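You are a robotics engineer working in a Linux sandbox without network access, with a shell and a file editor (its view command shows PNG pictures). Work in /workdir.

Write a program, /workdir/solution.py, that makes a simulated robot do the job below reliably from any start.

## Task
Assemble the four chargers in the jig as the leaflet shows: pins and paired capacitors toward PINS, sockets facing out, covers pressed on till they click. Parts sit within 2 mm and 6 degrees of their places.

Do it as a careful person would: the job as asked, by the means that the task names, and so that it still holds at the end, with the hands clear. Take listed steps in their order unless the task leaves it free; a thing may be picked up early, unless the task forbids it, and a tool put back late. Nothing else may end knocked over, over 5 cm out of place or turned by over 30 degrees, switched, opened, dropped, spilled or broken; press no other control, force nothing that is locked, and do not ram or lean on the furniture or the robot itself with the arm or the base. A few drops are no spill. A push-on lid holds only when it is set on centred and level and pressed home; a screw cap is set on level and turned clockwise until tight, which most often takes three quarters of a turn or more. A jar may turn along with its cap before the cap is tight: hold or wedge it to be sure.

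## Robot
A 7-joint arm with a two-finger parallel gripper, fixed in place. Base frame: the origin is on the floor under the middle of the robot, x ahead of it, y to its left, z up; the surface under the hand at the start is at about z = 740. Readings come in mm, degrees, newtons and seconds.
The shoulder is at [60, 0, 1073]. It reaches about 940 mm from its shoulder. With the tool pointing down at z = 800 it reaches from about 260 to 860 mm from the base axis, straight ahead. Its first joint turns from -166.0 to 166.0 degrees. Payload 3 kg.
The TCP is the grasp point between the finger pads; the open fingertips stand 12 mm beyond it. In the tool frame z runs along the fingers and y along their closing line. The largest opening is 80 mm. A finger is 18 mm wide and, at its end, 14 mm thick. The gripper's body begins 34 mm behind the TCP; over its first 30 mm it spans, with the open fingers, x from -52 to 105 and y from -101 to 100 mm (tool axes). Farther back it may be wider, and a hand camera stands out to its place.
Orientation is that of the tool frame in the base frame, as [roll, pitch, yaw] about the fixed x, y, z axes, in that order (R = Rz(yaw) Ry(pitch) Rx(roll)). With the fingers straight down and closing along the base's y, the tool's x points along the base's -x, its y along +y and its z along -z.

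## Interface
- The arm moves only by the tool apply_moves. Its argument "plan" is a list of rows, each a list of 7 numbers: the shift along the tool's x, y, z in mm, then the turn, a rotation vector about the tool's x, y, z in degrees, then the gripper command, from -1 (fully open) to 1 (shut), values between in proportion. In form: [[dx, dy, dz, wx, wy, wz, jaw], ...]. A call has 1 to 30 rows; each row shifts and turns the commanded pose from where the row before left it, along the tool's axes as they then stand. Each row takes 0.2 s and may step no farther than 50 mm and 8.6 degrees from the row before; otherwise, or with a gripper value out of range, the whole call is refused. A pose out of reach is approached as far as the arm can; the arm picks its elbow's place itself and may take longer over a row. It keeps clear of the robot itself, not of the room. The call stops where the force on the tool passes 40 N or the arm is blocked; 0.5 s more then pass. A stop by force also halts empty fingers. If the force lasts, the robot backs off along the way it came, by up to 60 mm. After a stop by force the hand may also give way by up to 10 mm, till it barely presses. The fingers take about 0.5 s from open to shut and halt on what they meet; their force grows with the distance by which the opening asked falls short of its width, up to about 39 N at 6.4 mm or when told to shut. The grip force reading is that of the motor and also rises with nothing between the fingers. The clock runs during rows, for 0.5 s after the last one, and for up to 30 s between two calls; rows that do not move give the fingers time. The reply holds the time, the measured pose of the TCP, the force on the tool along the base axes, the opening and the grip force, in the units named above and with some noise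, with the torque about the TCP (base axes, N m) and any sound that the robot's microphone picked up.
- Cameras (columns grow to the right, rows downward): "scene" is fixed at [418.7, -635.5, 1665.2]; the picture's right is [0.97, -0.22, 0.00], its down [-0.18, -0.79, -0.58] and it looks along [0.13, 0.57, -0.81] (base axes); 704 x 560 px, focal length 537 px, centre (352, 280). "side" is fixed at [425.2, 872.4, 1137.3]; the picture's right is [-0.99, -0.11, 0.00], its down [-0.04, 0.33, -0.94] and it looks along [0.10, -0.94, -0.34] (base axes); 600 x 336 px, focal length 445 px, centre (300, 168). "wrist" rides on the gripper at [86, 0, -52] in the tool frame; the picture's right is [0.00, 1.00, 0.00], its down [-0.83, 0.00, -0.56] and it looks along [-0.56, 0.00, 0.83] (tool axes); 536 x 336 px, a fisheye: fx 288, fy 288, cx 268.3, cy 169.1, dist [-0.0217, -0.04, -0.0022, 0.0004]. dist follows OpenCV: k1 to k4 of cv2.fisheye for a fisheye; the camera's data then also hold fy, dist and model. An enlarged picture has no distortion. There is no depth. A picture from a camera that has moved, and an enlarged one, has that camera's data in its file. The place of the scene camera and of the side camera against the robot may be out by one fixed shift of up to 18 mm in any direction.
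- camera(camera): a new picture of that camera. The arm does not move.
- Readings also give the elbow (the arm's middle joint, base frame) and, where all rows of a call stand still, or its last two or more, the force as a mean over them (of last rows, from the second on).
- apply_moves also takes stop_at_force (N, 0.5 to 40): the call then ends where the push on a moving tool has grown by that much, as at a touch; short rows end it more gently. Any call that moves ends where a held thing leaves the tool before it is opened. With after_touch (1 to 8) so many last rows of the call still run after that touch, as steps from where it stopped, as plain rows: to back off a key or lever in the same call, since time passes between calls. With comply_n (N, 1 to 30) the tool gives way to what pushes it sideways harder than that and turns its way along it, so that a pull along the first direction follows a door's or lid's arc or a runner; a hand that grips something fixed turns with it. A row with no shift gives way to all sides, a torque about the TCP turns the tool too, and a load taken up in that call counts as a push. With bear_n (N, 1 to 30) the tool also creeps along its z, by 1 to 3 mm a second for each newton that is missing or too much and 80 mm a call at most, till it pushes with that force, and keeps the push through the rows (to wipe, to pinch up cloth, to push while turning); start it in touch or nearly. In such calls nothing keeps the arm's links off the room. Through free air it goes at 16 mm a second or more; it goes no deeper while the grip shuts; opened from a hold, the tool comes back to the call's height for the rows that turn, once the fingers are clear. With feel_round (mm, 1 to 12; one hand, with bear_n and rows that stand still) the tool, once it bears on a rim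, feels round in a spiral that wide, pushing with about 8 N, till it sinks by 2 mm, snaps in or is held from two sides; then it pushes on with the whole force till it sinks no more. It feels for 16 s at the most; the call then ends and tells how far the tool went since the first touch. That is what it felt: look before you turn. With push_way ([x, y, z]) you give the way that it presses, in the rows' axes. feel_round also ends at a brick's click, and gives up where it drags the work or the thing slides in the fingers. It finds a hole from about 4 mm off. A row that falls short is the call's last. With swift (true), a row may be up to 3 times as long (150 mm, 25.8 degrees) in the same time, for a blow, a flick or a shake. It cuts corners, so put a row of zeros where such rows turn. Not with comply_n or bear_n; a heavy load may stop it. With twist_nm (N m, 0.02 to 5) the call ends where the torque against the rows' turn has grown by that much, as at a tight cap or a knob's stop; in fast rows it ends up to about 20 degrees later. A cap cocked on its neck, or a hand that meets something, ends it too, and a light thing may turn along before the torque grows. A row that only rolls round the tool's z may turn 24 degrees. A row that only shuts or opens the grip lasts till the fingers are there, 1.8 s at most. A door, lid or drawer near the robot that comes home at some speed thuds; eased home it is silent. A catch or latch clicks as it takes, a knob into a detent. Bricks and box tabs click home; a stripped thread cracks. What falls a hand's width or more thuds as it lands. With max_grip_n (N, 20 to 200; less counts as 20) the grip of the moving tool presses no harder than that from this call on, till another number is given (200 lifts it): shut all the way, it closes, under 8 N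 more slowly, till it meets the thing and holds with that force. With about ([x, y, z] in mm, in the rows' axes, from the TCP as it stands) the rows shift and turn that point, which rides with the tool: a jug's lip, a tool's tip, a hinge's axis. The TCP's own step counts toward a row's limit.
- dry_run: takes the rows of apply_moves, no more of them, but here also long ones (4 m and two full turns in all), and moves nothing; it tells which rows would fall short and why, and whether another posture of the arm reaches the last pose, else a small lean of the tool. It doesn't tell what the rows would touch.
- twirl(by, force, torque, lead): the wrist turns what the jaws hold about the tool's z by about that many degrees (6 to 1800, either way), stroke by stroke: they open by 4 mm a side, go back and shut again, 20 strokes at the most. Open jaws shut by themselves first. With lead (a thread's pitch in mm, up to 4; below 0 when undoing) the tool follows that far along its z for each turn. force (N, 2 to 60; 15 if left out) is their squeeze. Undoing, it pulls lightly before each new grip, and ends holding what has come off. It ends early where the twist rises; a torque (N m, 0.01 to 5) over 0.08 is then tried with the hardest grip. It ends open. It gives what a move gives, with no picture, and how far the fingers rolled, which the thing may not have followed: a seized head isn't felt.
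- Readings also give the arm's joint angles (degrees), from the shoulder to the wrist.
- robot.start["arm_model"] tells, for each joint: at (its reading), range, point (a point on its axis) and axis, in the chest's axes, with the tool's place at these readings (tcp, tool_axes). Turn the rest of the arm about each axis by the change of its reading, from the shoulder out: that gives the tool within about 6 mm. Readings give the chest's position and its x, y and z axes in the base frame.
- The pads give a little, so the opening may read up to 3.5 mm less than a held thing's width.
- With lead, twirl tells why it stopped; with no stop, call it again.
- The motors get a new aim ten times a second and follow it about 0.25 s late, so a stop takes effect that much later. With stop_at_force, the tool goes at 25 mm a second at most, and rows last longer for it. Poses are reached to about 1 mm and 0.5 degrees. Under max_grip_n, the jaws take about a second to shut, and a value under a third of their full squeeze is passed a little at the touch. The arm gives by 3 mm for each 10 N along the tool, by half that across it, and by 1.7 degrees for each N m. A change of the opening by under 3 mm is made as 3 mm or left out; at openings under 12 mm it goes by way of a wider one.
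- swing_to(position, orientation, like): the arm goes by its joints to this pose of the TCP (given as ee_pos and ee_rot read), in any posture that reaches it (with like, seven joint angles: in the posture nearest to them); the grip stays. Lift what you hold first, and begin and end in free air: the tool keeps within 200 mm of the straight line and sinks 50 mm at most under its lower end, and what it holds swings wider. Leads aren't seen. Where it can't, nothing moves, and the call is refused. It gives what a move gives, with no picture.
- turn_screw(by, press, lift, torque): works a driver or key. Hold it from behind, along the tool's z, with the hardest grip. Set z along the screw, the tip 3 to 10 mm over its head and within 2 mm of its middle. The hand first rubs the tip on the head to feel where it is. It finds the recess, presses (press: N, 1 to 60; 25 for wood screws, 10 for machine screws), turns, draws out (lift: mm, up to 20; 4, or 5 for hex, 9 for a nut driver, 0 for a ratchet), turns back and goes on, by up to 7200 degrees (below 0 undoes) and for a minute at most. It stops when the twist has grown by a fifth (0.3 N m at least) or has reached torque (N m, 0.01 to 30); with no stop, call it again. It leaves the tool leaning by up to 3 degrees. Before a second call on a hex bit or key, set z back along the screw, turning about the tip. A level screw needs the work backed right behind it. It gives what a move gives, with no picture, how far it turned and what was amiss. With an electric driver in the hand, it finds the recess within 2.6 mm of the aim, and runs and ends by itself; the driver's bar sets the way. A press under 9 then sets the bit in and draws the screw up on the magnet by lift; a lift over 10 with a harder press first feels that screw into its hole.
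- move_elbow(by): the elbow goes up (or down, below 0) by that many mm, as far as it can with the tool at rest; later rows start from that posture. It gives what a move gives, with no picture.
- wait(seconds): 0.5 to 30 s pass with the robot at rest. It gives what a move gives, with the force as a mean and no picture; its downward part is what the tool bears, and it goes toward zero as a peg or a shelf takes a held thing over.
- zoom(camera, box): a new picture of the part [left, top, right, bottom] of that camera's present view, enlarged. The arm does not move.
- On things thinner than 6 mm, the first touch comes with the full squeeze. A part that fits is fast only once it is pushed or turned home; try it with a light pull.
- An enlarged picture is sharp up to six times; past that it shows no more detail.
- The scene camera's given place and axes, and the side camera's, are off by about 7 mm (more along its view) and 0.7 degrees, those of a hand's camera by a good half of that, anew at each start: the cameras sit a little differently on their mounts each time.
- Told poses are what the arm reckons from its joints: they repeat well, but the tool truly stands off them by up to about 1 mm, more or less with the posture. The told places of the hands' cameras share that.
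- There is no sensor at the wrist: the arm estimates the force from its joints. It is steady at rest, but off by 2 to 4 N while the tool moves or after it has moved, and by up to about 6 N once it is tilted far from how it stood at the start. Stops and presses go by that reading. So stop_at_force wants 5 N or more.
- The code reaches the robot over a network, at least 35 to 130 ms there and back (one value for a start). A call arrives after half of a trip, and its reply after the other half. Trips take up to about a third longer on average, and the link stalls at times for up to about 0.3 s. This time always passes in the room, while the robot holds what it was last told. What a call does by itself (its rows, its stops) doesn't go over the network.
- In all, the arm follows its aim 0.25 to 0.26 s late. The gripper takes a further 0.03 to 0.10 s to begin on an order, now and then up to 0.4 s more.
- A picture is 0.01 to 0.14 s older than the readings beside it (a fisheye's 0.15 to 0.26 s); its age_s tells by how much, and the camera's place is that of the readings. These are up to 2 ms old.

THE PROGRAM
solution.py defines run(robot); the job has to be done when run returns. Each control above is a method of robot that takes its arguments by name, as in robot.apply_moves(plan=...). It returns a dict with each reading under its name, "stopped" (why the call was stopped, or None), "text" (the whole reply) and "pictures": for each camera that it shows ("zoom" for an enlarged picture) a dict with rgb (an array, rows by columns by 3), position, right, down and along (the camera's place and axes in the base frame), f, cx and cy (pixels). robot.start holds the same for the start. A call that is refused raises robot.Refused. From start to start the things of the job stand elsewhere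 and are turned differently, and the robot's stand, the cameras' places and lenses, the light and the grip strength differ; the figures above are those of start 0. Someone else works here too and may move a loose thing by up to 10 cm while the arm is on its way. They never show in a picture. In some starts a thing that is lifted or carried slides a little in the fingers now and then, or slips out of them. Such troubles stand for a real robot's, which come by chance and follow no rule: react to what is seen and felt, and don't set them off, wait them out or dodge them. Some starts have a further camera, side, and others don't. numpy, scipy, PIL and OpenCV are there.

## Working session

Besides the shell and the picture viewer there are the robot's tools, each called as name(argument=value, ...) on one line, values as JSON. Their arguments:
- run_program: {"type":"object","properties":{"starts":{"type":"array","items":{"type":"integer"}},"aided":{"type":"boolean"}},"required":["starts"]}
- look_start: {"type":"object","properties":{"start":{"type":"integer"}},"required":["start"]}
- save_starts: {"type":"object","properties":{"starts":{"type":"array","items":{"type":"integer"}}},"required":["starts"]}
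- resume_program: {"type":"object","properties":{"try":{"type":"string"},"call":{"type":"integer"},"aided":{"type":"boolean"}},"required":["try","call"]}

Start 0 reads:
time: 0.0
ee_pos: [417.9, -3.8, 1070.9]
ee_rot: [-180.0, 0.0, -179.7]
force: [0.0, 0.0, 0.0]
wrist_torque: [0.0, 0.0, 0.0]
width: 79.9
finger_force: 0.1
joint angles: [0.4, -34.1, -1.0, 151.4, -0.6, 62.7, -0.4]
elbow: [-49.0, -2.0, 1380.9]
chest position: [-0.1, -0.1, 1073.0]
chest axes: [[1.0, 0.0004, 0.0], [-0.0004, 1.0, 0.0], [0.0, 0.0, 1.0]]
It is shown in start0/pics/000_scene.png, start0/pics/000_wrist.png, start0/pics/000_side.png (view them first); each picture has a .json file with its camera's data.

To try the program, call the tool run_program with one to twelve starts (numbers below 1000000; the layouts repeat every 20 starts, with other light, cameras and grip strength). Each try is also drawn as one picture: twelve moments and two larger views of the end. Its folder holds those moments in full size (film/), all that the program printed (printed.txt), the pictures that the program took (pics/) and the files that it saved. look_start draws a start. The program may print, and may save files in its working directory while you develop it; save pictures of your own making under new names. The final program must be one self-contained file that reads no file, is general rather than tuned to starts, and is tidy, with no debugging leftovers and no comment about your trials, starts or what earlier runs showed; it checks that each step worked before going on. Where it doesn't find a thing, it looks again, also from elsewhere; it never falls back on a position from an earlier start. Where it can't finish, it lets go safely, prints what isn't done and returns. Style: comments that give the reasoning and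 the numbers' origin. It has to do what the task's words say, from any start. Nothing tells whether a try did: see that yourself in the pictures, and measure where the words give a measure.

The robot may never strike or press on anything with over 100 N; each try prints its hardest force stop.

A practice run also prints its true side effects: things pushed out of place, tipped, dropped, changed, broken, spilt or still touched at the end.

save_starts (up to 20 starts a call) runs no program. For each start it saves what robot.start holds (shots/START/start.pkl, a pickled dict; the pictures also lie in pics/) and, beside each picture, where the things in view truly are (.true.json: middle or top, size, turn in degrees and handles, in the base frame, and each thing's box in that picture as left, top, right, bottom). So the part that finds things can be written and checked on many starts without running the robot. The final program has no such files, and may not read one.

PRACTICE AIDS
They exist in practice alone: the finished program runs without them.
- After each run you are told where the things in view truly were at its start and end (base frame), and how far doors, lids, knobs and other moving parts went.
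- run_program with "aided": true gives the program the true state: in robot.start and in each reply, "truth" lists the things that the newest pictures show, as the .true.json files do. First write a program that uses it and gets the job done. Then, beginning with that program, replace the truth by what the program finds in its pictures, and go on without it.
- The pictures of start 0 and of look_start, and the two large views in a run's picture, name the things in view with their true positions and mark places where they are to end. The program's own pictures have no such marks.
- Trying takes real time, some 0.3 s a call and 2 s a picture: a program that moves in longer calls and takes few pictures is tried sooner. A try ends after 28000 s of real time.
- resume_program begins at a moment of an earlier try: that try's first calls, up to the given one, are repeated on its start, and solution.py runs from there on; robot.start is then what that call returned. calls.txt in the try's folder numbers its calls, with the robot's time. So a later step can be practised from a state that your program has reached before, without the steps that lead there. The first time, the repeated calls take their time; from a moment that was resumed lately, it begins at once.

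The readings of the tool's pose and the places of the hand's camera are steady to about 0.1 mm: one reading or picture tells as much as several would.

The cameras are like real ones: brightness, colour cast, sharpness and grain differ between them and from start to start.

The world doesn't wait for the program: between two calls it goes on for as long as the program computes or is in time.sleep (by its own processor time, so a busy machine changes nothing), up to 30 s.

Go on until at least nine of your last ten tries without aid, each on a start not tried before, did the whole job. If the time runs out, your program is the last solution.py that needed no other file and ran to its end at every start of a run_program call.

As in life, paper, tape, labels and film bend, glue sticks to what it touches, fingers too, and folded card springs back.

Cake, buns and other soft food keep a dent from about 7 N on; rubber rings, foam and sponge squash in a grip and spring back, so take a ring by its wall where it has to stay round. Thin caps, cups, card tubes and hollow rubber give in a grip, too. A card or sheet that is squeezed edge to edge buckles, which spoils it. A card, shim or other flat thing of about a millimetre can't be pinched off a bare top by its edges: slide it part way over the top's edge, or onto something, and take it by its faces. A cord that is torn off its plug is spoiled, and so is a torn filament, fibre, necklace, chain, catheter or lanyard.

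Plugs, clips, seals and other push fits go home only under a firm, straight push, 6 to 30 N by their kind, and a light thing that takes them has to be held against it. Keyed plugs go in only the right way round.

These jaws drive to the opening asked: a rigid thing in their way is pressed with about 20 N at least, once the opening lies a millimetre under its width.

```bash
cd /workdir; ls -laR . | head -50; cat start0/pics/*.json; nproc; free -g; python3 -c "import cv2, scipy, numpy; print(cv2.__version__, scipy.__version__, numpy.__version__)"
```

```text
.:
total 16
drwxr-xr-x  4 agent agent 4096 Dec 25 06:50 .
drwxr-xr-x 22 root  root  4096 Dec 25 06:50 ..
drwxr-xr-x  2 agent agent 4096 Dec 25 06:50 pics
drwxr-xr-x  3 agent agent 4096 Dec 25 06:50 start0

./pics:
total 8
drwxr-xr-x 2 agent agent 4096 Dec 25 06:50 .
drwxr-xr-x 4 agent agent 4096 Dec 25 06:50 ..

./start0:
total 12
drwxr-xr-x 3 agent agent 4096 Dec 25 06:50 .
drwxr-xr-x 4 agent agent 4096 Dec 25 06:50 ..
drwxr-xr-x 2 agent agent 4096 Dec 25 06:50 pics

./start0/pics:
total 1072
drwxr-xr-x 2 agent agent   4096 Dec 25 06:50 .
drwxr-xr-x 3 agent agent   4096 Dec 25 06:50 ..
-rw-r--r-- 1 agent agent    196 Jan  1  1970 000_scene.json
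-rw-r--r-- 1 agent agent 522793 Jan  1  1970 000_scene.png
-rw-r--r-- 1 agent agent    195 Jan  1  1970 000_side.json
-rw-r--r-- 1 agent agent 311780 Jan  1  1970 000_side.png
-rw-r--r-- 1 agent agent    264 Jan  1  1970 000_wrist.json
-rw-r--r-- 1 agent agent 237211 Jan  1  1970 000_wrist.png
{"position": [418.7, -635.5, 1665.2], "right": [0.9747, -0.2237, 0.0], "down": [-0.1816, -0.7914, -0.5837], "along": [0.1306, 0.569, -0.8119], "f": 537.3, "cx": 352.0, "cy": 280.0, "age_s": 0.037}{"position": [425.2, 872.4, 1137.3], "right": [-0.994, -0.1094, 0.0], "down": [-0.0367, 0.333, -0.9422], "along": [0.1031, -0.9365, -0.3351], "f": 445.1, "cx": 300.0, "cy": 168.0, "age_s": 0.052}{"position": [331.4, -4.5, 1122.3], "right": [-0.006, 1.0, 0.001], "down": [0.8271, 0.0043, 0.562], "along": [0.562, 0.0043, -0.8271], "f": 288.0, "cx": 268.3, "cy": 169.1, "fy": 288.0, "dist": [-0.0217, -0.04, -0.0022, 0.0004], "model": "fisheye", "age_s": 0.156}2
               total        used        free      shared  buff/cache   available
Mem:               3           0           3           0           0           3
Swap:              0           0           0
4.12.0 1.16.1 2.3.5
```

View /workdir/start0/pics/000_scene.png

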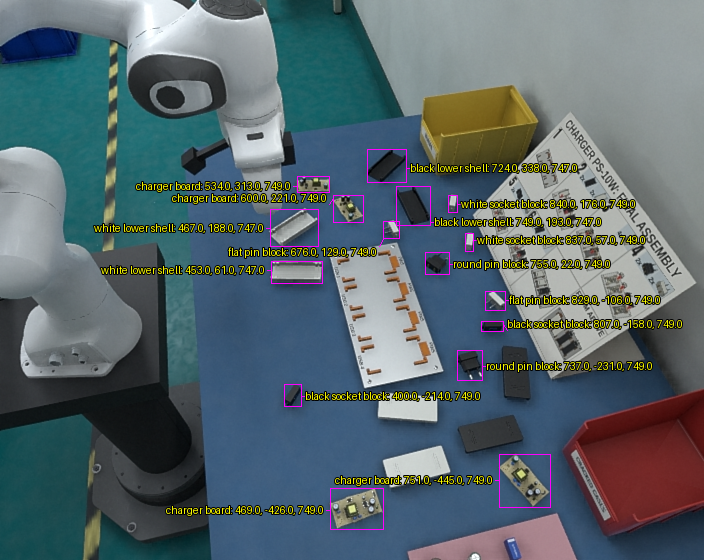

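View /workdir/start0/pics/000_wrist.png

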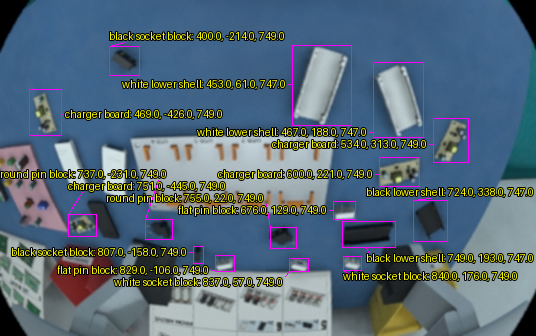

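View /workdir/start0/pics/000_side.png

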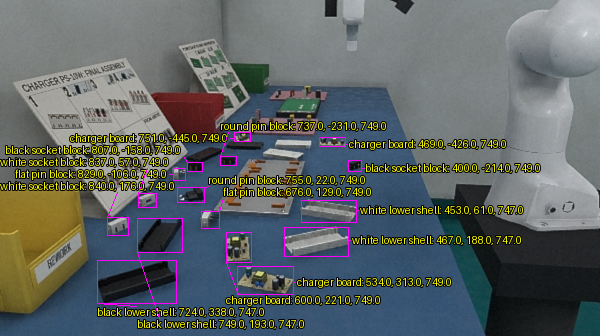

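save_starts(starts=[0,1,2,3,4,5,6,7,8,9,10,11,12,13,14,15,16,17,18,19])

```text
shots/0: start.pkl, pics/000_scene.true.json, pics/000_wrist.true.json, pics/000_side.true.json
shots/1: start.pkl, pics/000_scene.true.json, pics/000_wrist.true.json, pics/000_side.true.json
shots/2: start.pkl, pics/000_scene.true.json, pics/000_wrist.true.json, pics/000_side.true.json
shots/3: start.pkl, pics/000_scene.true.json, pics/000_wrist.true.json, pics/000_side.true.json
shots/4: start.pkl, pics/000_scene.true.json, pics/000_wrist.true.json, pics/000_side.true.json
shots/5: start.pkl, pics/000_scene.true.json, pics/000_wrist.true.json, pics/000_side.true.json
shots/6: start.pkl, pics/000_scene.true.json, pics/000_wrist.true.json, pics/000_side.true.json
shots/7: start.pkl, pics/000_scene.true.json, pics/000_wrist.true.json, pics/000_side.true.json
shots/8: start.pkl, pics/000_scene.true.json, pics/000_wrist.true.json, pics/000_side.true.json
shots/9: start.pkl, pics/000_scene.true.json, pics/000_wrist.true.json, pics/000_side.true.json
shots/10: start.pkl, pics/000_scene.true.json, pics/000_wrist.true.json, pics/000_side.true.json
shots/11: start.pkl, pics/000_scene.true.json, pics/000_wrist.true.json, pics/000_side.true.json
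shots/12: start.pkl, pics/000_scene.true.json, pics/000_wrist.true.json, pics/000_side.true.json
shots/13: start.pkl, pics/000_scene.true.json, pics/000_wrist.true.json, pics/000_side.true.json
shots/14: start.pkl, pics/000_scene.true.json, pics/000_wrist.true.json, pics/000_side.true.json
shots/15: start.pkl, pics/000_scene.true.json, pics/000_wrist.true.json, pics/000_side.true.json
shots/16: start.pkl, pics/000_scene.true.json, pics/000_wrist.true.json, pics/000_side.true.json
shots/17: start.pkl, pics/000_scene.true.json, pics/000_wrist.true.json, pics/000_side.true.json
shots/18: start.pkl, pics/000_scene.true.json, pics/000_wrist.true.json, pics/000_side.true.json
shots/19: start.pkl, pics/000_scene.true.json, pics/000_wrist.true.json, pics/000_side.true.json
```

```bash
cd /workdir; ls shots/0 shots/0/pics; python3 -c "
import json,pickle
d=json.load(open('shots/0/pics/000_scene.true.json'))
print(type(d))
for t in (d if isinstance(d,list) else d.items()): print(t)
s=pickle.load(open('shots/0/start.pkl','rb'))
for k,v in s.items():
    if k!='pictures': print(k,v)
print({k:list(v.keys()) for k,v in s['pictures'].items()})
"
```

```text
shots/0:
pics
start.pkl

shots/0/pics:
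000_scene.json
000_scene.png
000_scene.true.json
000_side.json
000_side.png
000_side.true.json
000_wrist.json
000_wrist.png
000_wrist.true.json
<class 'dict'>
('time_s', 0.0)
('things', [{'name': 'white lower shell', 'centre': [453.0, 61.0, 747.0], 'size': [46.0, 104.0, 14.0], 'yaw': -104.0, 'tilt': 0, 'foot_top_z': [740.0, 754.0], 'box': [271, 261, 322, 283]}, {'name': 'charger board', 'centre': [600.0, 221.0, 749.0], 'size': [40.0, 76.0, 18.0], 'yaw': 16.0, 'tilt': 0, 'foot_top_z': [740.0, 758.0], 'box': [333, 195, 363, 222]}, {'name': 'flat pin block', 'centre': [676.0, 129.0, 749.0], 'size': [40.0, 29.0, 19.0], 'yaw': 96.0, 'tilt': 0, 'foot_top_z': [740.0, 759.0], 'box': [383, 221, 399, 238]}, {'name': 'white socket block', 'centre': [840.0, 176.0, 749.0], 'size': [40.0, 13.0, 19.0], 'yaw': -115.0, 'tilt': 0, 'foot_top_z': [740.0, 759.0], 'box': [448, 195, 457, 212]}, {'name': 'white lower shell', 'centre': [467.0, 188.0, 747.0], 'size': [46.0, 104.0, 14.0], 'yaw': -60.0, 'tilt': 0, 'foot_top_z': [740.0, 754.0], 'box': [270, 209, 318, 246]}, {'name': 'charger board', 'centre': [469.0, -426.0, 749.0], 'size': [40.0, 76.0, 18.0], 'yaw': -84.0, 'tilt': 0, 'foot_top_z': [740.0, 758.0], 'box': [330, 488, 383, 529]}, {'name': 'flat pin block', 'centre': [829.0, -106.0, 749.0], 'size': [40.0, 29.0, 19.0], 'yaw': 112.0, 'tilt': 0, 'foot_top_z': [740.0, 759.0], 'box': [485, 291, 505, 310]}, {'name': 'white socket block', 'centre': [837.0, 57.0, 749.0], 'size': [40.0, 13.0, 19.0], 'yaw': 65.0, 'tilt': 0, 'foot_top_z': [740.0, 759.0], 'box': [465, 233, 473, 251]}, {'name': 'black lower shell', 'centre': [724.0, 338.0, 747.0], 'size': [46.0, 104.0, 14.0], 'yaw': -51.0, 'tilt': 0, 'foot_top_z': [740.0, 754.0], 'box': [367, 149, 406, 182]}, {'name': 'charger board', 'centre': [534.0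, 313.0, 749.0], 'size': [40.0, 76.0, 18.0], 'yaw': 79.0, 'tilt': 0, 'foot_top_z': [740.0, 758.0], 'box': [297, 176, 329, 192]}, {'name': 'round pin block', 'centre': [755.0, 22.0, 749.0], 'size': [40.0, 50.0, 19.0], 'yaw': -56.0, 'tilt': 0, 'foot_top_z': [740.0, 759.0], 'box': [425, 252, 449, 274]}, {'name': 'black socket block', 'centre': [807.0, -158.0, 749.0], 'size': [40.0, 13.0, 19.0], 'yaw': 168.0, 'tilt': 0, 'foot_top_z': [740.0, 759.0], 'box': [481, 321, 503, 331]}, {'name': 'black lower shell', 'centre': [749.0, 193.0, 747.0], 'size': [46.0, 104.0, 14.0], 'yaw': 4.0, 'tilt': 0, 'foot_top_z': [740.0, 754.0], 'box': [396, 186, 430, 225]}, {'name': 'charger board', 'centre': [751.0, -445.0, 749.0], 'size': [40.0, 76.0, 18.0], 'yaw': -157.0, 'tilt': 0, 'foot_top_z': [740.0, 758.0], 'box': [499, 454, 550, 507]}, {'name': 'round pin block', 'centre': [737.0, -231.0, 749.0], 'size': [40.0, 50.0, 19.0], 'yaw': -176.0, 'tilt': 0, 'foot_top_z': [740.0, 759.0], 'box': [457, 350, 482, 380]}, {'name': 'black socket block', 'centre': [400.0, -214.0, 749.0], 'size': [40.0, 13.0, 19.0], 'yaw': -131.0, 'tilt': 0, 'foot_top_z': [740.0, 759.0], 'box': [284, 384, 301, 406]}])
stopped None
text time: 0.0
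ee_pos: [417.9, -3.8, 1070.9]
ee_rot: [-180.0, 0.0, -179.7]
force: [0.0, 0.0, 0.0]
wrist_torque: [0.0, 0.0, 0.0]
width: 79.9
finger_force: 0.1
joint angles: [0.4, -34.1, -1.0, 151.4, -0.6, 62.7, -0.4]
elbow: [-49.0, -2.0, 1380.9]
chest position: [-0.1, -0.1, 1073.0]
chest axes: [[1.0, 0.0004, 0.0], [-0.0004, 1.0, 0.0], [0.0, 0.0, 1.0]]
time 0.0
ee_pos [417.9, -3.8, 1070.9]
ee_rot [-180.0, 0.0, -179.7]
force [0.0, 0.0, 0.0]
wrist_torque [0.0, 0.0, 0.0]
width 79.9
finger_force 0.1
joint angles [0.4, -34.1, -1.0, 151.4, -0.6, 62.7, -0.4]
elbow [-49.0, -2.0, 1380.9]
chest position [-0.1, -0.1, 1073.0]
chest axes [[1.0, 0.0004, 0.0], [-0.0004, 1.0, 0.0], [0.0, 0.0, 1.0]]
arm_model {'at': [0.4, -34.1, -0.97, 151.42, -0.57, 62.7, -0.4], 'range': [[-164.0, 164.0], [-99.0, 99.0], [-164.0, 164.0], [6.0, 174.0], [-164.0, 164.0], [-33.0, 179.0], [-209.0, 119.0]], 'point': [[60.0, 0.0, 0.0], [60.0, 0.0, 0.0], [-117.1, -1.2, 261.7], [-48.8, -2.2, 307.9], [330.2, -3.8, 204.9], [330.2, -3.8, 204.9], [418.2, -4.0, 97.9]], 'axis': [[0.0, 0.0, 1.0], [-0.007, 1.0, 0.0], [-0.5606, -0.004, 0.8281], [0.007, 0.9999, 0.0095], [0.8884, -0.0018, -0.459], [0.0025, 1.0, 0.0007], [-0.0003, 0.0007, -1.0]], 'slides': [False, False, False, False, False, False, False], 'tcp': [418.1, -3.9, -2.1], 'tool_axes': [[-1.0, -0.0045, 0.0003], [-0.0045, 1.0, 0.0007], [-0.0003, 0.0007, -1.0]]}
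{'scene': ['position', 'right', 'down', 'along', 'f', 'cx', 'cy', 'age_s', 'rgb'], 'wrist': ['position', 'right', 'down', 'along', 'f', 'cx', 'cy', 'fy', 'dist', 'model', 'age_s', 'rgb'], 'side': ['position', 'right', 'down', 'along', 'f', 'cx', 'cy', 'age_s', 'rgb']}
```

View /workdir/shots/0/pics/000_scene.png

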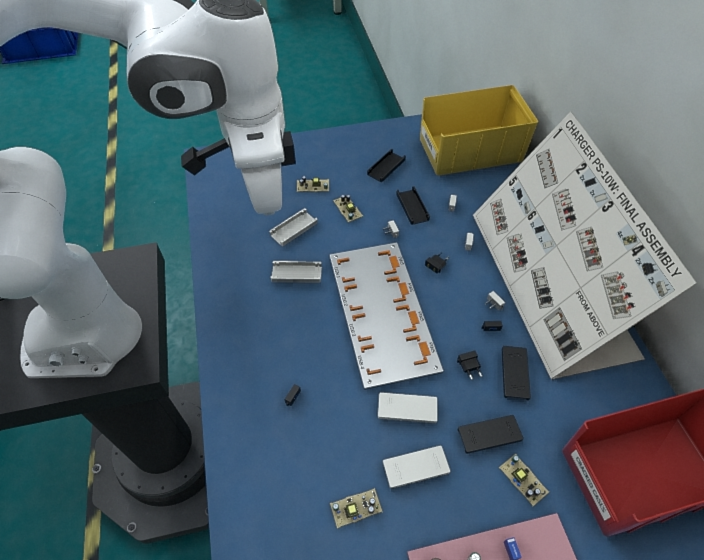

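```bash
cd /workdir; python3 -c "
import cv2, numpy as np
for k in range(0,20,4):
    ims=[cv2.imread(f'shots/{i}/pics/000_scene.png') for i in range(k,k+4)]
    print([i.shape for i in ims])
    ims=[cv2.resize(i,(704,560)) for i in ims]
    cv2.imwrite(f'pics/m{k}.png',np.vstack([np.hstack(ims[:2]),np.hstack(ims[2:])]))
"
cat > solution.py <<'E'
import numpy as np
def run(robot):
    for box in ([470,105,700,385],[470,105,600,250],[560,130,700,300],[490,230,630,385],[320,235,450,395],[330,330,560,540],[260,140,490,300]):
        r=robot.zoom(camera='scene',box=box)
        p=r['pictures']['zoom']; print(p['rgb'].shape,{k:v for k,v in p.items() if k!='rgb'}); print(r['text'])
    r=robot.zoom(camera='side',box=[0,50,190,230])
    r=robot.zoom(camera='wrist',box=[120,120,340,230])
    p=r['pictures']['zoom']; print(p['rgb'].shape,{k:v for k,v in p.items() if k!='rgb'})
E
```

```text
[(560, 704, 3), (560, 704, 3), (560, 704, 3), (560, 704, 3)]
[(560, 704, 3), (560, 704, 3), (560, 704, 3), (560, 704, 3)]
[(560, 704, 3), (560, 704, 3), (560, 704, 3), (560, 704, 3)]
[(560, 704, 3), (560, 704, 3), (560, 704, 3), (560, 704, 3)]
[(560, 704, 3), (560, 704, 3), (560, 704, 3), (560, 704, 3)]
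```

run_program(starts=[0], aided=true)

```text
start 0: the program ran to its end; ended at 1 s after 9 calls; force stops 0; side effects: none; picture: runs/002_start0/film.png
truly, at the start (base frame, mm): white lower shell middle [453.0, 61.0, 747.0], turned -104.0 degrees; charger board middle [600.0, 221.0, 749.0], turned 16.0 degrees; flat pin block middle [676.0, 129.0, 749.0], turned 96.0 degrees; white socket block middle [840.0, 176.0, 749.0], turned -115.0 degrees; white lower shell middle [467.0, 188.0, 747.0], turned -60.0 degrees; charger board middle [469.0, -426.0, 749.0], turned -84.0 degrees; flat pin block middle [829.0, -106.0, 749.0], turned 112.0 degrees; white socket block middle [837.0, 57.0, 749.0], turned 65.0 degrees; black lower shell middle [724.0, 338.0, 747.0], turned -51.0 degrees; charger board middle [534.0, 313.0, 749.0], turned 79.0 degrees; round pin block middle [755.0, 22.0, 749.0], turned -56.0 degrees; black socket block middle [807.0, -158.0, 749.0], turned 168.0 degrees; black lower shell middle [749.0, 193.0, 747.0], turned 4.0 degrees; charger board middle [751.0, -445.0, 749.0], turned -157.0 degrees; round pin block middle [737.0, -231.0, 749.0], turned -176.0 degrees; black socket block middle [400.0, -214.0, 749.0], turned -131.0 degrees
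truly, at the end (base frame, mm): white lower shell middle [453.0, 61.0, 747.0], turned -104.0 degrees; charger board middle [600.0, 221.0, 749.0], turned 16.0 degrees; flat pin block middle [676.0, 129.0, 749.0], turned 96.0 degrees; white socket block middle [840.0, 176.0, 749.0], turned -115.0 degrees; white lower shell middle [467.0, 188.0, 747.0], turned -60.0 degrees; charger board middle [469.0, -426.0, 749.0], turned -84.0 degrees; flat pin block middle [829.0, -106.0, 749.0], turned 112.0 degrees; white socket block middle [837.0, 57.0, 749.0], turned 65.0 degrees; black lower shell middle [724.0, 338.0, 747.0], turned -51.0 degrees; charger board middle [534.0, 313.0, 749.0], turned 79.0 degrees; round pin block middle [755.0, 22.0, 749.0], turned -56.0 degrees; black socket block middle [807.0, -158.0, 749.0], turned 168.0 degrees; black lower shell middle [749.0, 193.0, 747.0], turned 4.0 degrees; charger board middle [751.0, -445.0, 749.0], turned -157.0 degrees; round pin block middle [737.0, -231.0, 749.0], turned -176.0 degrees; black socket block middle [400.0, -214.0, 749.0], turned -131.0 degrees
(560, 704, 3) {'position': array([ 418.7, -635.5, 1665.2]), 'right': array([ 0.9747, -0.2237,  0.    ]), 'down': array([-0.1816, -0.7914, -0.5837]), 'along': array([ 0.1306,  0.569 , -0.8119]), 'f': 1074.6, 'cx': 0.0, 'cy': 350.0, 'age_s': 0.05}
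2.00 times; it has an f, cx and cy of its own
(560, 704, 3) {'position': array([ 418.7, -635.5, 1665.2]), 'right': array([ 0.9747, -0.2237,  0.    ]), 'down': array([-0.1816, -0.7914, -0.5837]), 'along': array([ 0.1306,  0.569 , -0.8119]), 'f': 2075.2, 'cx': -354.8, 'cy': 675.9, 'age_s': 0.036}
3.86 times; it has an f, cx and cy of its own
(560, 704, 3) {'position': array([ 418.7, -635.5, 1665.2]), 'right': array([ 0.9747, -0.2237,  0.    ]), 'down': array([-0.1816, -0.7914, -0.5837]), 'along': array([ 0.1306,  0.569 , -0.8119]), 'f': 1770.0, 'cx': -455.5, 'cy': 494.1, 'age_s': 0.036}
3.29 times; it has an f, cx and cy of its own
(560, 704, 3) {'position': array([ 418.7, -635.5, 1665.2]), 'right': array([ 0.9747, -0.2237,  0.    ]), 'down': array([-0.1816, -0.7914, -0.5837]), 'along': array([ 0.1306,  0.569 , -0.8119]), 'f': 1941.3, 'cx': -399.5, 'cy': 180.6, 'age_s': 0.042}
3.61 times; it has an f, cx and cy of its own
(560, 704, 3) {'position': array([ 418.7, -635.5, 1665.2]), 'right': array([ 0.9747, -0.2237,  0.    ]), 'down': array([-0.1816, -0.7914, -0.5837]), 'along': array([ 0.1306,  0.569 , -0.8119]), 'f': 1880.6, 'cx': 236.5, 'cy': 157.5, 'age_s': 0.041}
3.50 times; it has an f, cx and cy of its own
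(560, 704, 3) {'position': array([ 418.7, -635.5, 1665.2]), 'right': array([ 0.9747, -0.2237,  0.    ]), 'down': array([-0.1816, -0.7914, -0.5837]), 'along': array([ 0.1306,  0.569 , -0.8119]), 'f': 1432.8, 'cx': 104.0, 'cy': -133.3, 'age_s': 0.028}
2.67 times; it has an f, cx and cy of its own
(560, 704, 3) {'position': array([ 418.7, -635.5, 1665.2]), 'right': array([ 0.9747, -0.2237,  0.    ]), 'down': array([-0.1816, -0.7914, -0.5837]), 'along': array([ 0.1306,  0.569 , -0.8119]), 'f': 1644.7, 'cx': 281.6, 'cy': 463.7, 'age_s': 0.044}
3.06 times; it has an f, cx and cy of its own
(536, 536, 3) {'position': array([ 331.5,   -4.7, 1122.3]), 'right': array([-0.0057,  1.    ,  0.001 ]), 'down': array([0.8271, 0.0041, 0.562 ]), 'along': array([ 0.562 ,  0.0041, -0.8271]), 'f': 636.3, 'cx': 371.1, 'cy': 252.6, 'age_s': 0.179}
```

View /workdir/pics/m0.png

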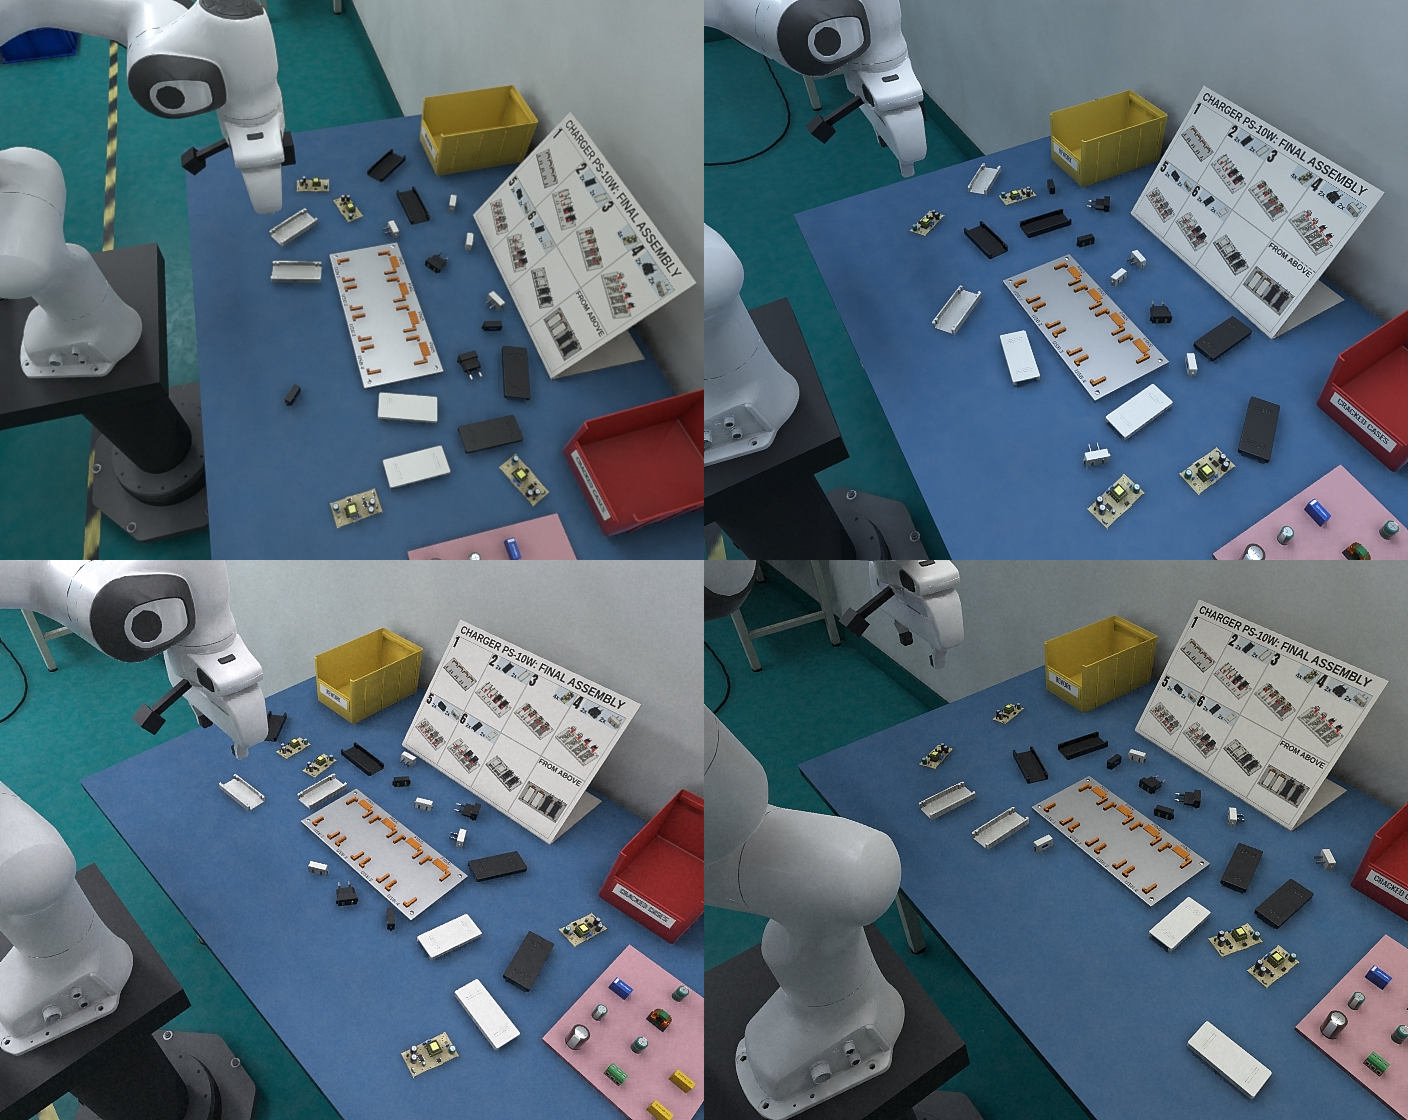

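```bash
cd /workdir; ls -R runs/002_start0; cat runs/002_start0/calls.txt
```

```text
runs/002_start0:
calls.txt
film
film.png
pics
printed.txt
solution.py

runs/002_start0/film:
00_0s.png
01_0s.png
02_0s.png
03_0s.png
04_0s.png
05_0s.png
06_1s.png
07_1s.png
08_1s.png
09_1s.png
10_1s.png
11_1s.png

runs/002_start0/pics:
000_scene.json
000_scene.png
000_side.json
000_side.png
000_wrist.json
000_wrist.png
001_zoom.json
001_zoom.png
002_zoom.json
002_zoom.png
003_zoom.json
003_zoom.png
004_zoom.json
004_zoom.png
005_zoom.json
005_zoom.png
006_zoom.json
006_zoom.png
007_zoom.json
007_zoom.png
008_zoom.json
008_zoom.png
009_zoom.json
009_zoom.png
1 0.1 s zoom
2 0.2 s zoom
3 0.3 s zoom
4 0.4 s zoom
5 0.5 s zoom
6 0.7 s zoom
7 0.8 s zoom
8 1.0 s zoom
9 1.1 s zoom
```

```bash
cd /workdir; python3 -c "
import cv2, numpy as np
ims=[cv2.imread(f'runs/002_start0/pics/00{i}_zoom.png') for i in (1,5,6,7)]
cv2.imwrite(f'pics/a.png',np.vstack([np.hstack(ims[:2]),np.hstack(ims[2:])]))
"
```

```text
(no output)
```

View /workdir/pics/a.png

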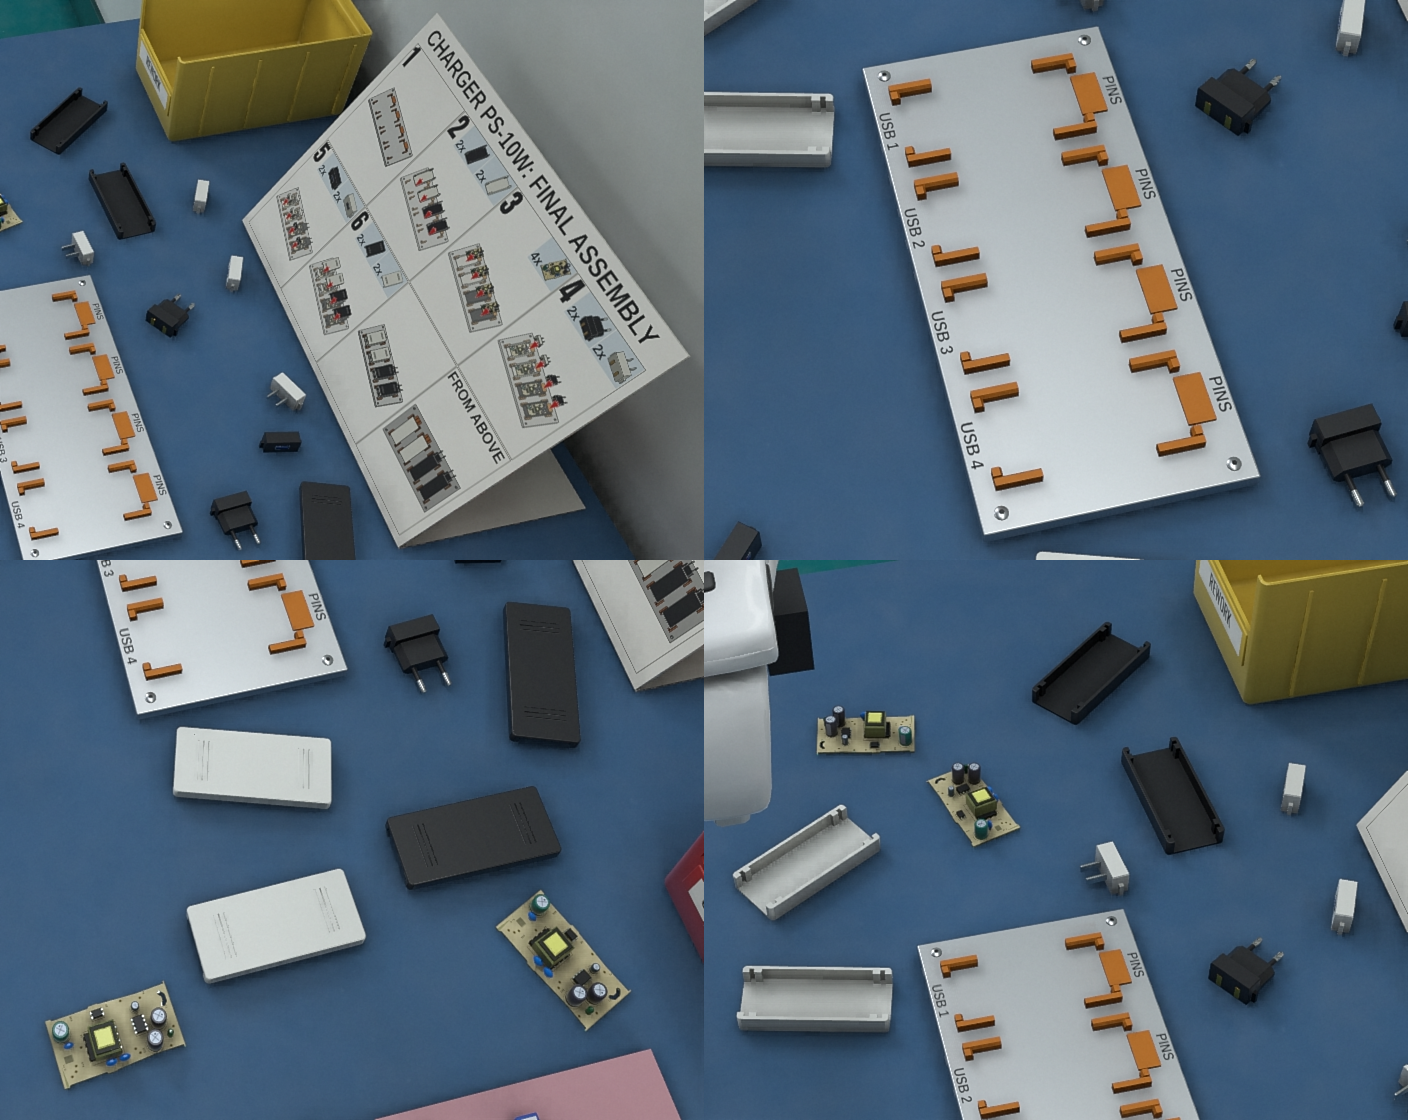

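View /workdir/runs/002_start0/film.png

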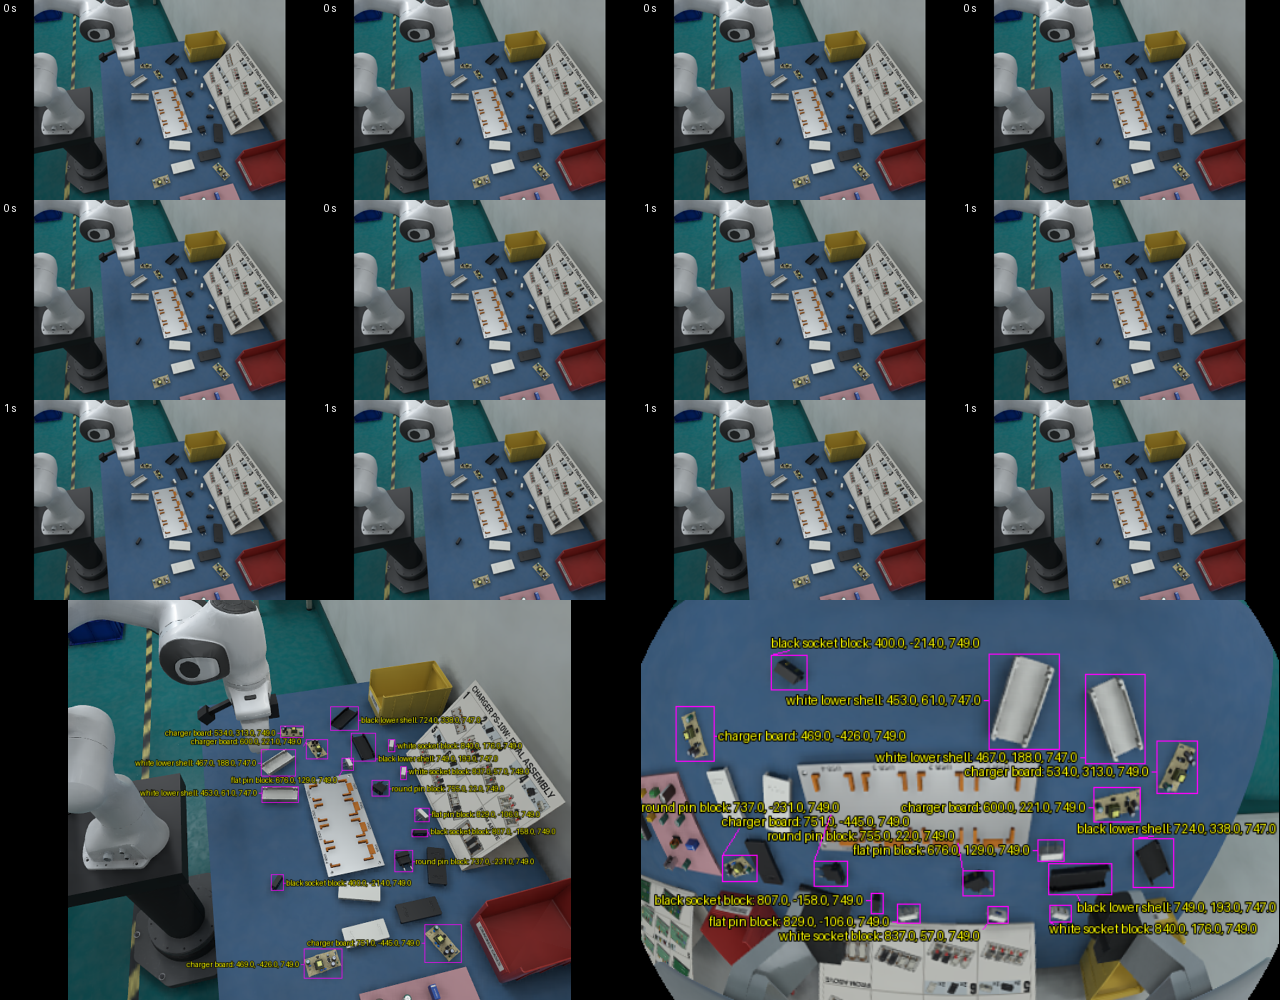

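```bash
cd /workdir; mkdir -p dev; cat > dev/lib.py <<'E'
import numpy as np, cv2, math, time, pickle, os
from scipy.spatial.transform import Rotation as Rot
def R_of(rpy): return Rot.from_euler('xyz',rpy,degrees=True).as_matrix()
def down(yaw, lean=0.0):
    """tool down; yaw = heading of tool -x"""
    R=Rot.from_euler('z',yaw,degrees=True).as_matrix()@np.diag([-1.,1,-1])
    return R@Rot.from_euler('y',lean,degrees=True).as_matrix()
class Arm:
    def __init__(s,robot):
        s.r=robot; s.last=robot.start; s.p=np.array(robot.start['ee_pos'],float); s.R=R_of(robot.start['ee_rot']); s.jaw=-1
    def sync(s):
        s.p=np.array(s.last['ee_pos'],float); s.R=R_of(s.last['ee_rot'])
    def rows(s,p,R,step=40,turn=8,jaw=None):
        jaw=s.jaw if jaw is None else jaw
        rv=Rot.from_matrix(s.R.T@R).as_rotvec(degrees=True)
        n=max(1,int(np.ceil(max(np.linalg.norm(p-s.p)/step,np.linalg.norm(rv)/turn))))
        out=[]; d=(p-s.p)/n; Rc=s.R
        for i in range(n):
            out.append([*(Rc.T@d),*(rv/n),jaw]); Rc=Rc@Rot.from_rotvec(rv/n,degrees=True).as_matrix()
        s.p=np.array(p,float); s.R=R; s.jaw=jaw
        return [[float(x) for x in r] for r in out]
    def go(s,p,R=None,step=40,turn=8,jaw=None,**kw):
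        rows=s.rows(np.array(p,float),s.R if R is None else R,step,turn,jaw)
        for i in range(0,len(rows),30):
            s.last=s.r.apply_moves(plan=rows[i:i+30],**kw)
        return s.last
def brief(r):
    return {k:v for k,v in r.items() if k not in('pictures','text','truth','chest position','chest axes','elbow')}
E
cat > solution.py <<'E'
import sys,os
print(os.getcwd(), os.listdir('.'))
sys.path.insert(0,'/workdir/dev')
from lib import *
def run(robot):
    a=Arm(robot)
    r=a.go([700,-20,1000],down(0,-20)); print(r['text']); print(list(r['pictures']))
    print([t['name'] for t in r.get('truth',[])] if isinstance(r.get('truth'),list) else r.get('truth'))
    r=robot.camera(camera='wrist'); print(r['text'])
    r=robot.zoom(camera='wrist',box=[150,20,390,260])
E
```

```text
(no output)
```

run_program(starts=[0], aided=true)

```text
start 0: the program ran to its end; ended at 2 s after 3 calls; force stops 0; side effects: none; picture: runs/003_start0/film.png
truly, at the start (base frame, mm): white lower shell middle [453.0, 61.0, 747.0], turned -104.0 degrees; charger board middle [600.0, 221.0, 749.0], turned 16.0 degrees; flat pin block middle [676.0, 129.0, 749.0], turned 96.0 degrees; white socket block middle [840.0, 176.0, 749.0], turned -115.0 degrees; white lower shell middle [467.0, 188.0, 747.0], turned -60.0 degrees; charger board middle [469.0, -426.0, 749.0], turned -84.0 degrees; flat pin block middle [829.0, -106.0, 749.0], turned 112.0 degrees; white socket block middle [837.0, 57.0, 749.0], turned 65.0 degrees; black lower shell middle [724.0, 338.0, 747.0], turned -51.0 degrees; charger board middle [534.0, 313.0, 749.0], turned 79.0 degrees; round pin block middle [755.0, 22.0, 749.0], turned -56.0 degrees; black socket block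 middle [807.0, -158.0, 749.0], turned 168.0 degrees; black lower shell middle [749.0, 193.0, 747.0], turned 4.0 degrees; charger board middle [751.0, -445.0, 749.0], turned -157.0 degrees; round pin block middle [737.0, -231.0, 749.0], turned -176.0 degrees; black socket block middle [400.0, -214.0, 749.0], turned -131.0 degrees
truly, at the end (base frame, mm): white lower shell middle [453.0, 61.0, 747.0], turned -104.0 degrees; charger board middle [600.0, 221.0, 749.0], turned 16.0 degrees; flat pin block middle [676.0, 129.0, 749.0], turned 96.0 degrees; white socket block middle [840.0, 176.0, 749.0], turned -115.0 degrees; white lower shell middle [467.0, 188.0, 747.0], turned -60.0 degrees; charger board middle [469.0, -426.0, 749.0], turned -84.0 degrees; flat pin block middle [829.0, -106.0, 749.0], turned 112.0 degrees; white socket block middle [837.0, 57.0, 749.0], turned 65.0 degrees; black lower shell middle [724.0, 338.0, 747.0], turned -51.0 degrees; charger board middle [534.0, 313.0, 749.0], turned 79.0 degrees; round pin block middle [755.0, 22.0, 749.0], turned -56.0 degrees; black socket block middle [807.0, -158.0, 749.0], turned 168.0 degrees; black lower shell middle [749.0, 193.0, 747.0], turned 4.0 degrees; charger board middle [751.0, -445.0, 749.0], turned -157.0 degrees; round pin block middle [737.0, -231.0, 749.0], turned -176.0 degrees; black socket block middle [400.0, -214.0, 749.0], turned -131.0 degrees
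/workdir/runs/003_start0 ['.link', 'solution.py', 'printed.txt', 'pics']
time: 2.2
ee_pos: [700.4, -20.2, 999.8]
ee_rot: [-180.0, 19.6, 179.9]
force: [-1.1, -0.4, 1.1]
wrist_torque: [0.2, -0.2, 0.13]
width: 79.9
finger_force: 0.0
joint angles: [0.1, 12.6, -1.9, 119.8, 2.0, 28.1, -3.3]
elbow: [209.0, -2.9, 1363.1]
joints allow a turn about the tool's z of: [130.0, -240.0]
chest position: [-0.2, -0.1, 1073.0]
chest axes: [[1.0, 0.0, 0.0002], [0.0, 1.0, 0.0], [-0.0002, 0.0, 1.0]]
[]
['white lower shell', 'charger board', 'flat pin block', 'white socket block', 'white lower shell', 'charger board', 'flat pin block', 'white socket block', 'black lower shell', 'charger board', 'round pin block', 'black socket block', 'black lower shell', 'charger board', 'round pin block', 'black socket block']
taken
```

```bash
cd /workdir; ls runs/003_start0/pics; cat > dev/mont.py <<'E'
import sys,cv2,numpy as np
def mont(ims,cols,out,scale=1):
    ims=[cv2.imread(i) if isinstance(i,str) else i for i in ims]
    if scale!=1: ims=[cv2.resize(i,None,fx=scale,fy=scale,interpolation=cv2.INTER_AREA if scale<1 else cv2.INTER_CUBIC) for i in ims]
    h=max(i.shape[0] for i in ims); w=max(i.shape[1] for i in ims)
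    rows=(len(ims)+cols-1)//cols
    M=np.zeros((rows*h,cols*w,3),np.uint8)
    for k,i in enumerate(ims):
        if i.ndim==2: i=cv2.cvtColor(i,cv2.COLOR_GRAY2BGR)
        M[k//cols*h:k//cols*h+i.shape[0],k%cols*w:k%cols*w+i.shape[1]]=i
    cv2.imwrite(out,M)
if __name__=='__main__':
    mont(sys.argv[3:],int(sys.argv[1]),'/workdir/pics/a.png',float(sys.argv[2]))
E
python3 dev/mont.py 2 1 runs/003_start0/pics/00[23]*.png
```

```text
000_scene.json
000_scene.png
000_side.json
000_side.png
000_wrist.json
000_wrist.png
002_wrist.json
002_wrist.png
003_zoom.json
003_zoom.png
```

View /workdir/pics/a.png

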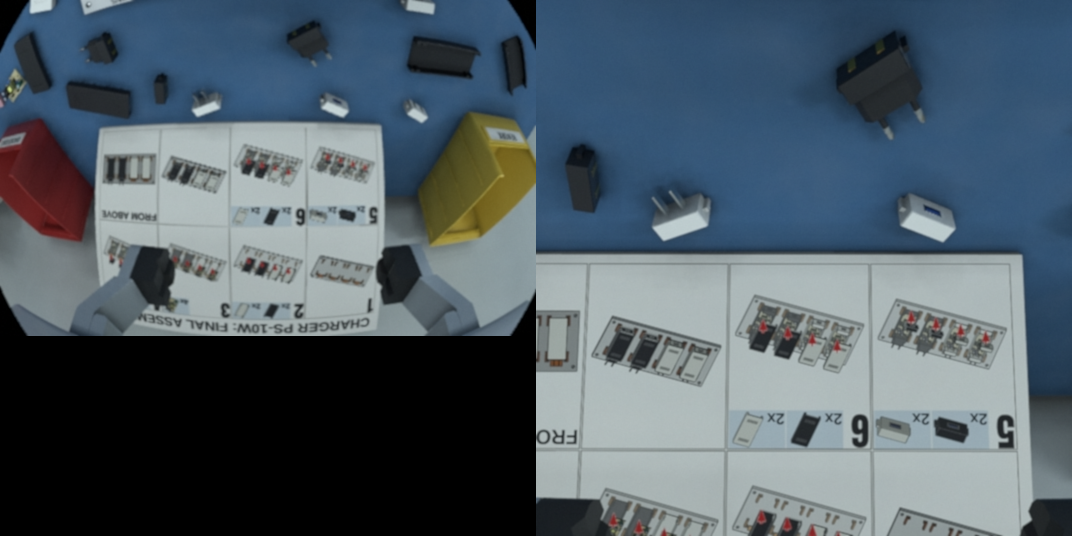

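```bash
cd /workdir; cat >> dev/lib.py <<'E'
def project(c,P):
    P=np.atleast_2d(np.asarray(P,float)); d=P-np.asarray(c['position'])
    x,y,z=d@np.asarray(c['right']),d@np.asarray(c['down']),d@np.asarray(c['along'])
    if c.get('model')=='fisheye':
        r=np.hypot(x,y)+1e-9; t=np.arctan2(r,z); k=c['dist']
        td=t*(1+k[0]*t**2+k[1]*t**4+k[2]*t**6+k[3]*t**8)
        return np.c_[c['cx']+c['f']*td*x/r,c['cy']+c['fy']*td*y/r]
    return np.c_[c['cx']+c['f']*x/z,c['cy']+c['f']*y/z]
def wristcam(a,start):
    """wrist camera data for the present tool pose"""
    c=dict(start['pictures']['wrist']); R0=R_of(start['ee_rot']); p0=np.array(start['ee_pos'])
    R=R_of(a.last['ee_rot']); p=np.array(a.last['ee_pos']); M=R@R0.T
    c['position']=p+M@(np.array(c['position'])-p0)
    for k in('right','down','along'): c[k]=M@np.array(c[k])
    return c
def zoom_at(a,P,half):
    c=wristcam(a,a.r.start); u,v=project(c,P)[0]
    d=np.linalg.norm(np.array(P)-c['position']); h=half/d*c['f']
    return a.r.zoom(camera='wrist',box=[int(max(0,u-h)),int(max(0,v-h)),int(min(536,u+h)),int(min(336,v+h))])
E
cat > solution.py <<'E'
import sys,os
sys.path.insert(0,'/workdir/dev')
from lib import *
def run(robot):
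    a=Arm(robot)
    r=a.go([700,-20,1000],down(0,-20))
    for x in (310,230,158,95):
        r=robot.zoom(camera='wrist',box=[x,135,x+85,230])
    r=a.go([700,-20,1020],down(0,-38))
    r=robot.camera(camera='wrist')
    for x in (310,230,150,70):
        r=robot.zoom(camera='wrist',box=[x,130,x+100,240])
E
```

```text
(no output)
```

run_program(starts=[0])

```text
start 0: the program ran to its end; ended at 5 s after 11 calls; force stops 0; side effects: none; picture: runs/004_start0/film.png
truly, at the start (base frame, mm): white lower shell middle [453.0, 61.0, 747.0], turned -104.0 degrees; charger board middle [600.0, 221.0, 749.0], turned 16.0 degrees; flat pin block middle [676.0, 129.0, 749.0], turned 96.0 degrees; white socket block middle [840.0, 176.0, 749.0], turned -115.0 degrees; white lower shell middle [467.0, 188.0, 747.0], turned -60.0 degrees; charger board middle [469.0, -426.0, 749.0], turned -84.0 degrees; flat pin block middle [829.0, -106.0, 749.0], turned 112.0 degrees; white socket block middle [837.0, 57.0, 749.0], turned 65.0 degrees; black lower shell middle [724.0, 338.0, 747.0], turned -51.0 degrees; charger board middle [534.0, 313.0, 749.0], turned 79.0 degrees; round pin block middle [755.0, 22.0, 749.0], turned -56.0 degrees; black socket block middle [807.0, -158.0, 749.0], turned 168.0 degrees; black lower shell middle [749.0, 193.0, 747.0], turned 4.0 degrees; charger board middle [751.0, -445.0, 749.0], turned -157.0 degrees; round pin block middle [737.0, -231.0, 749.0], turned -176.0 degrees; black socket block middle [400.0, -214.0, 749.0], turned -131.0 degrees
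truly, at the end (base frame, mm): white lower shell middle [453.0, 61.0, 747.0], turned -104.0 degrees; charger board middle [600.0, 221.0, 749.0], turned 16.0 degrees; flat pin block middle [676.0, 129.0, 749.0], turned 96.0 degrees; white socket block middle [840.0, 176.0, 749.0], turned -115.0 degrees; white lower shell middle [467.0, 188.0, 747.0], turned -60.0 degrees; charger board middle [469.0, -426.0, 749.0], turned -84.0 degrees; flat pin block middle [829.0, -106.0, 749.0], turned 112.0 degrees; white socket block middle [837.0, 57.0, 749.0], turned 65.0 degrees; black lower shell middle [724.0, 338.0, 747.0], turned -51.0 degrees; charger board middle [534.0, 313.0, 749.0], turned 79.0 degrees; round pin block middle [755.0, 22.0, 749.0], turned -56.0 degrees; black socket block middle [807.0, -158.0, 749.0], turned 168.0 degrees; black lower shell middle [749.0, 193.0, 747.0], turned 4.0 degrees; charger board middle [751.0, -445.0, 749.0], turned -157.0 degrees; round pin block middle [737.0, -231.0, 749.0], turned -176.0 degrees; black socket block middle [400.0, -214.0, 749.0], turned -131.0 degrees
```

```bash
cd /workdir; python3 - <<'E'
import sys,glob,cv2; sys.path.insert(0,'dev')
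from mont import mont
f=sorted(glob.glob('runs/004_start0/pics/*_zoom.png'))
ims=[cv2.imread(i)[::-1,::-1] for i in f]
mont(ims[4:]+ims[:4],4,'pics/a.png')
E
```

```text
(no output)
```

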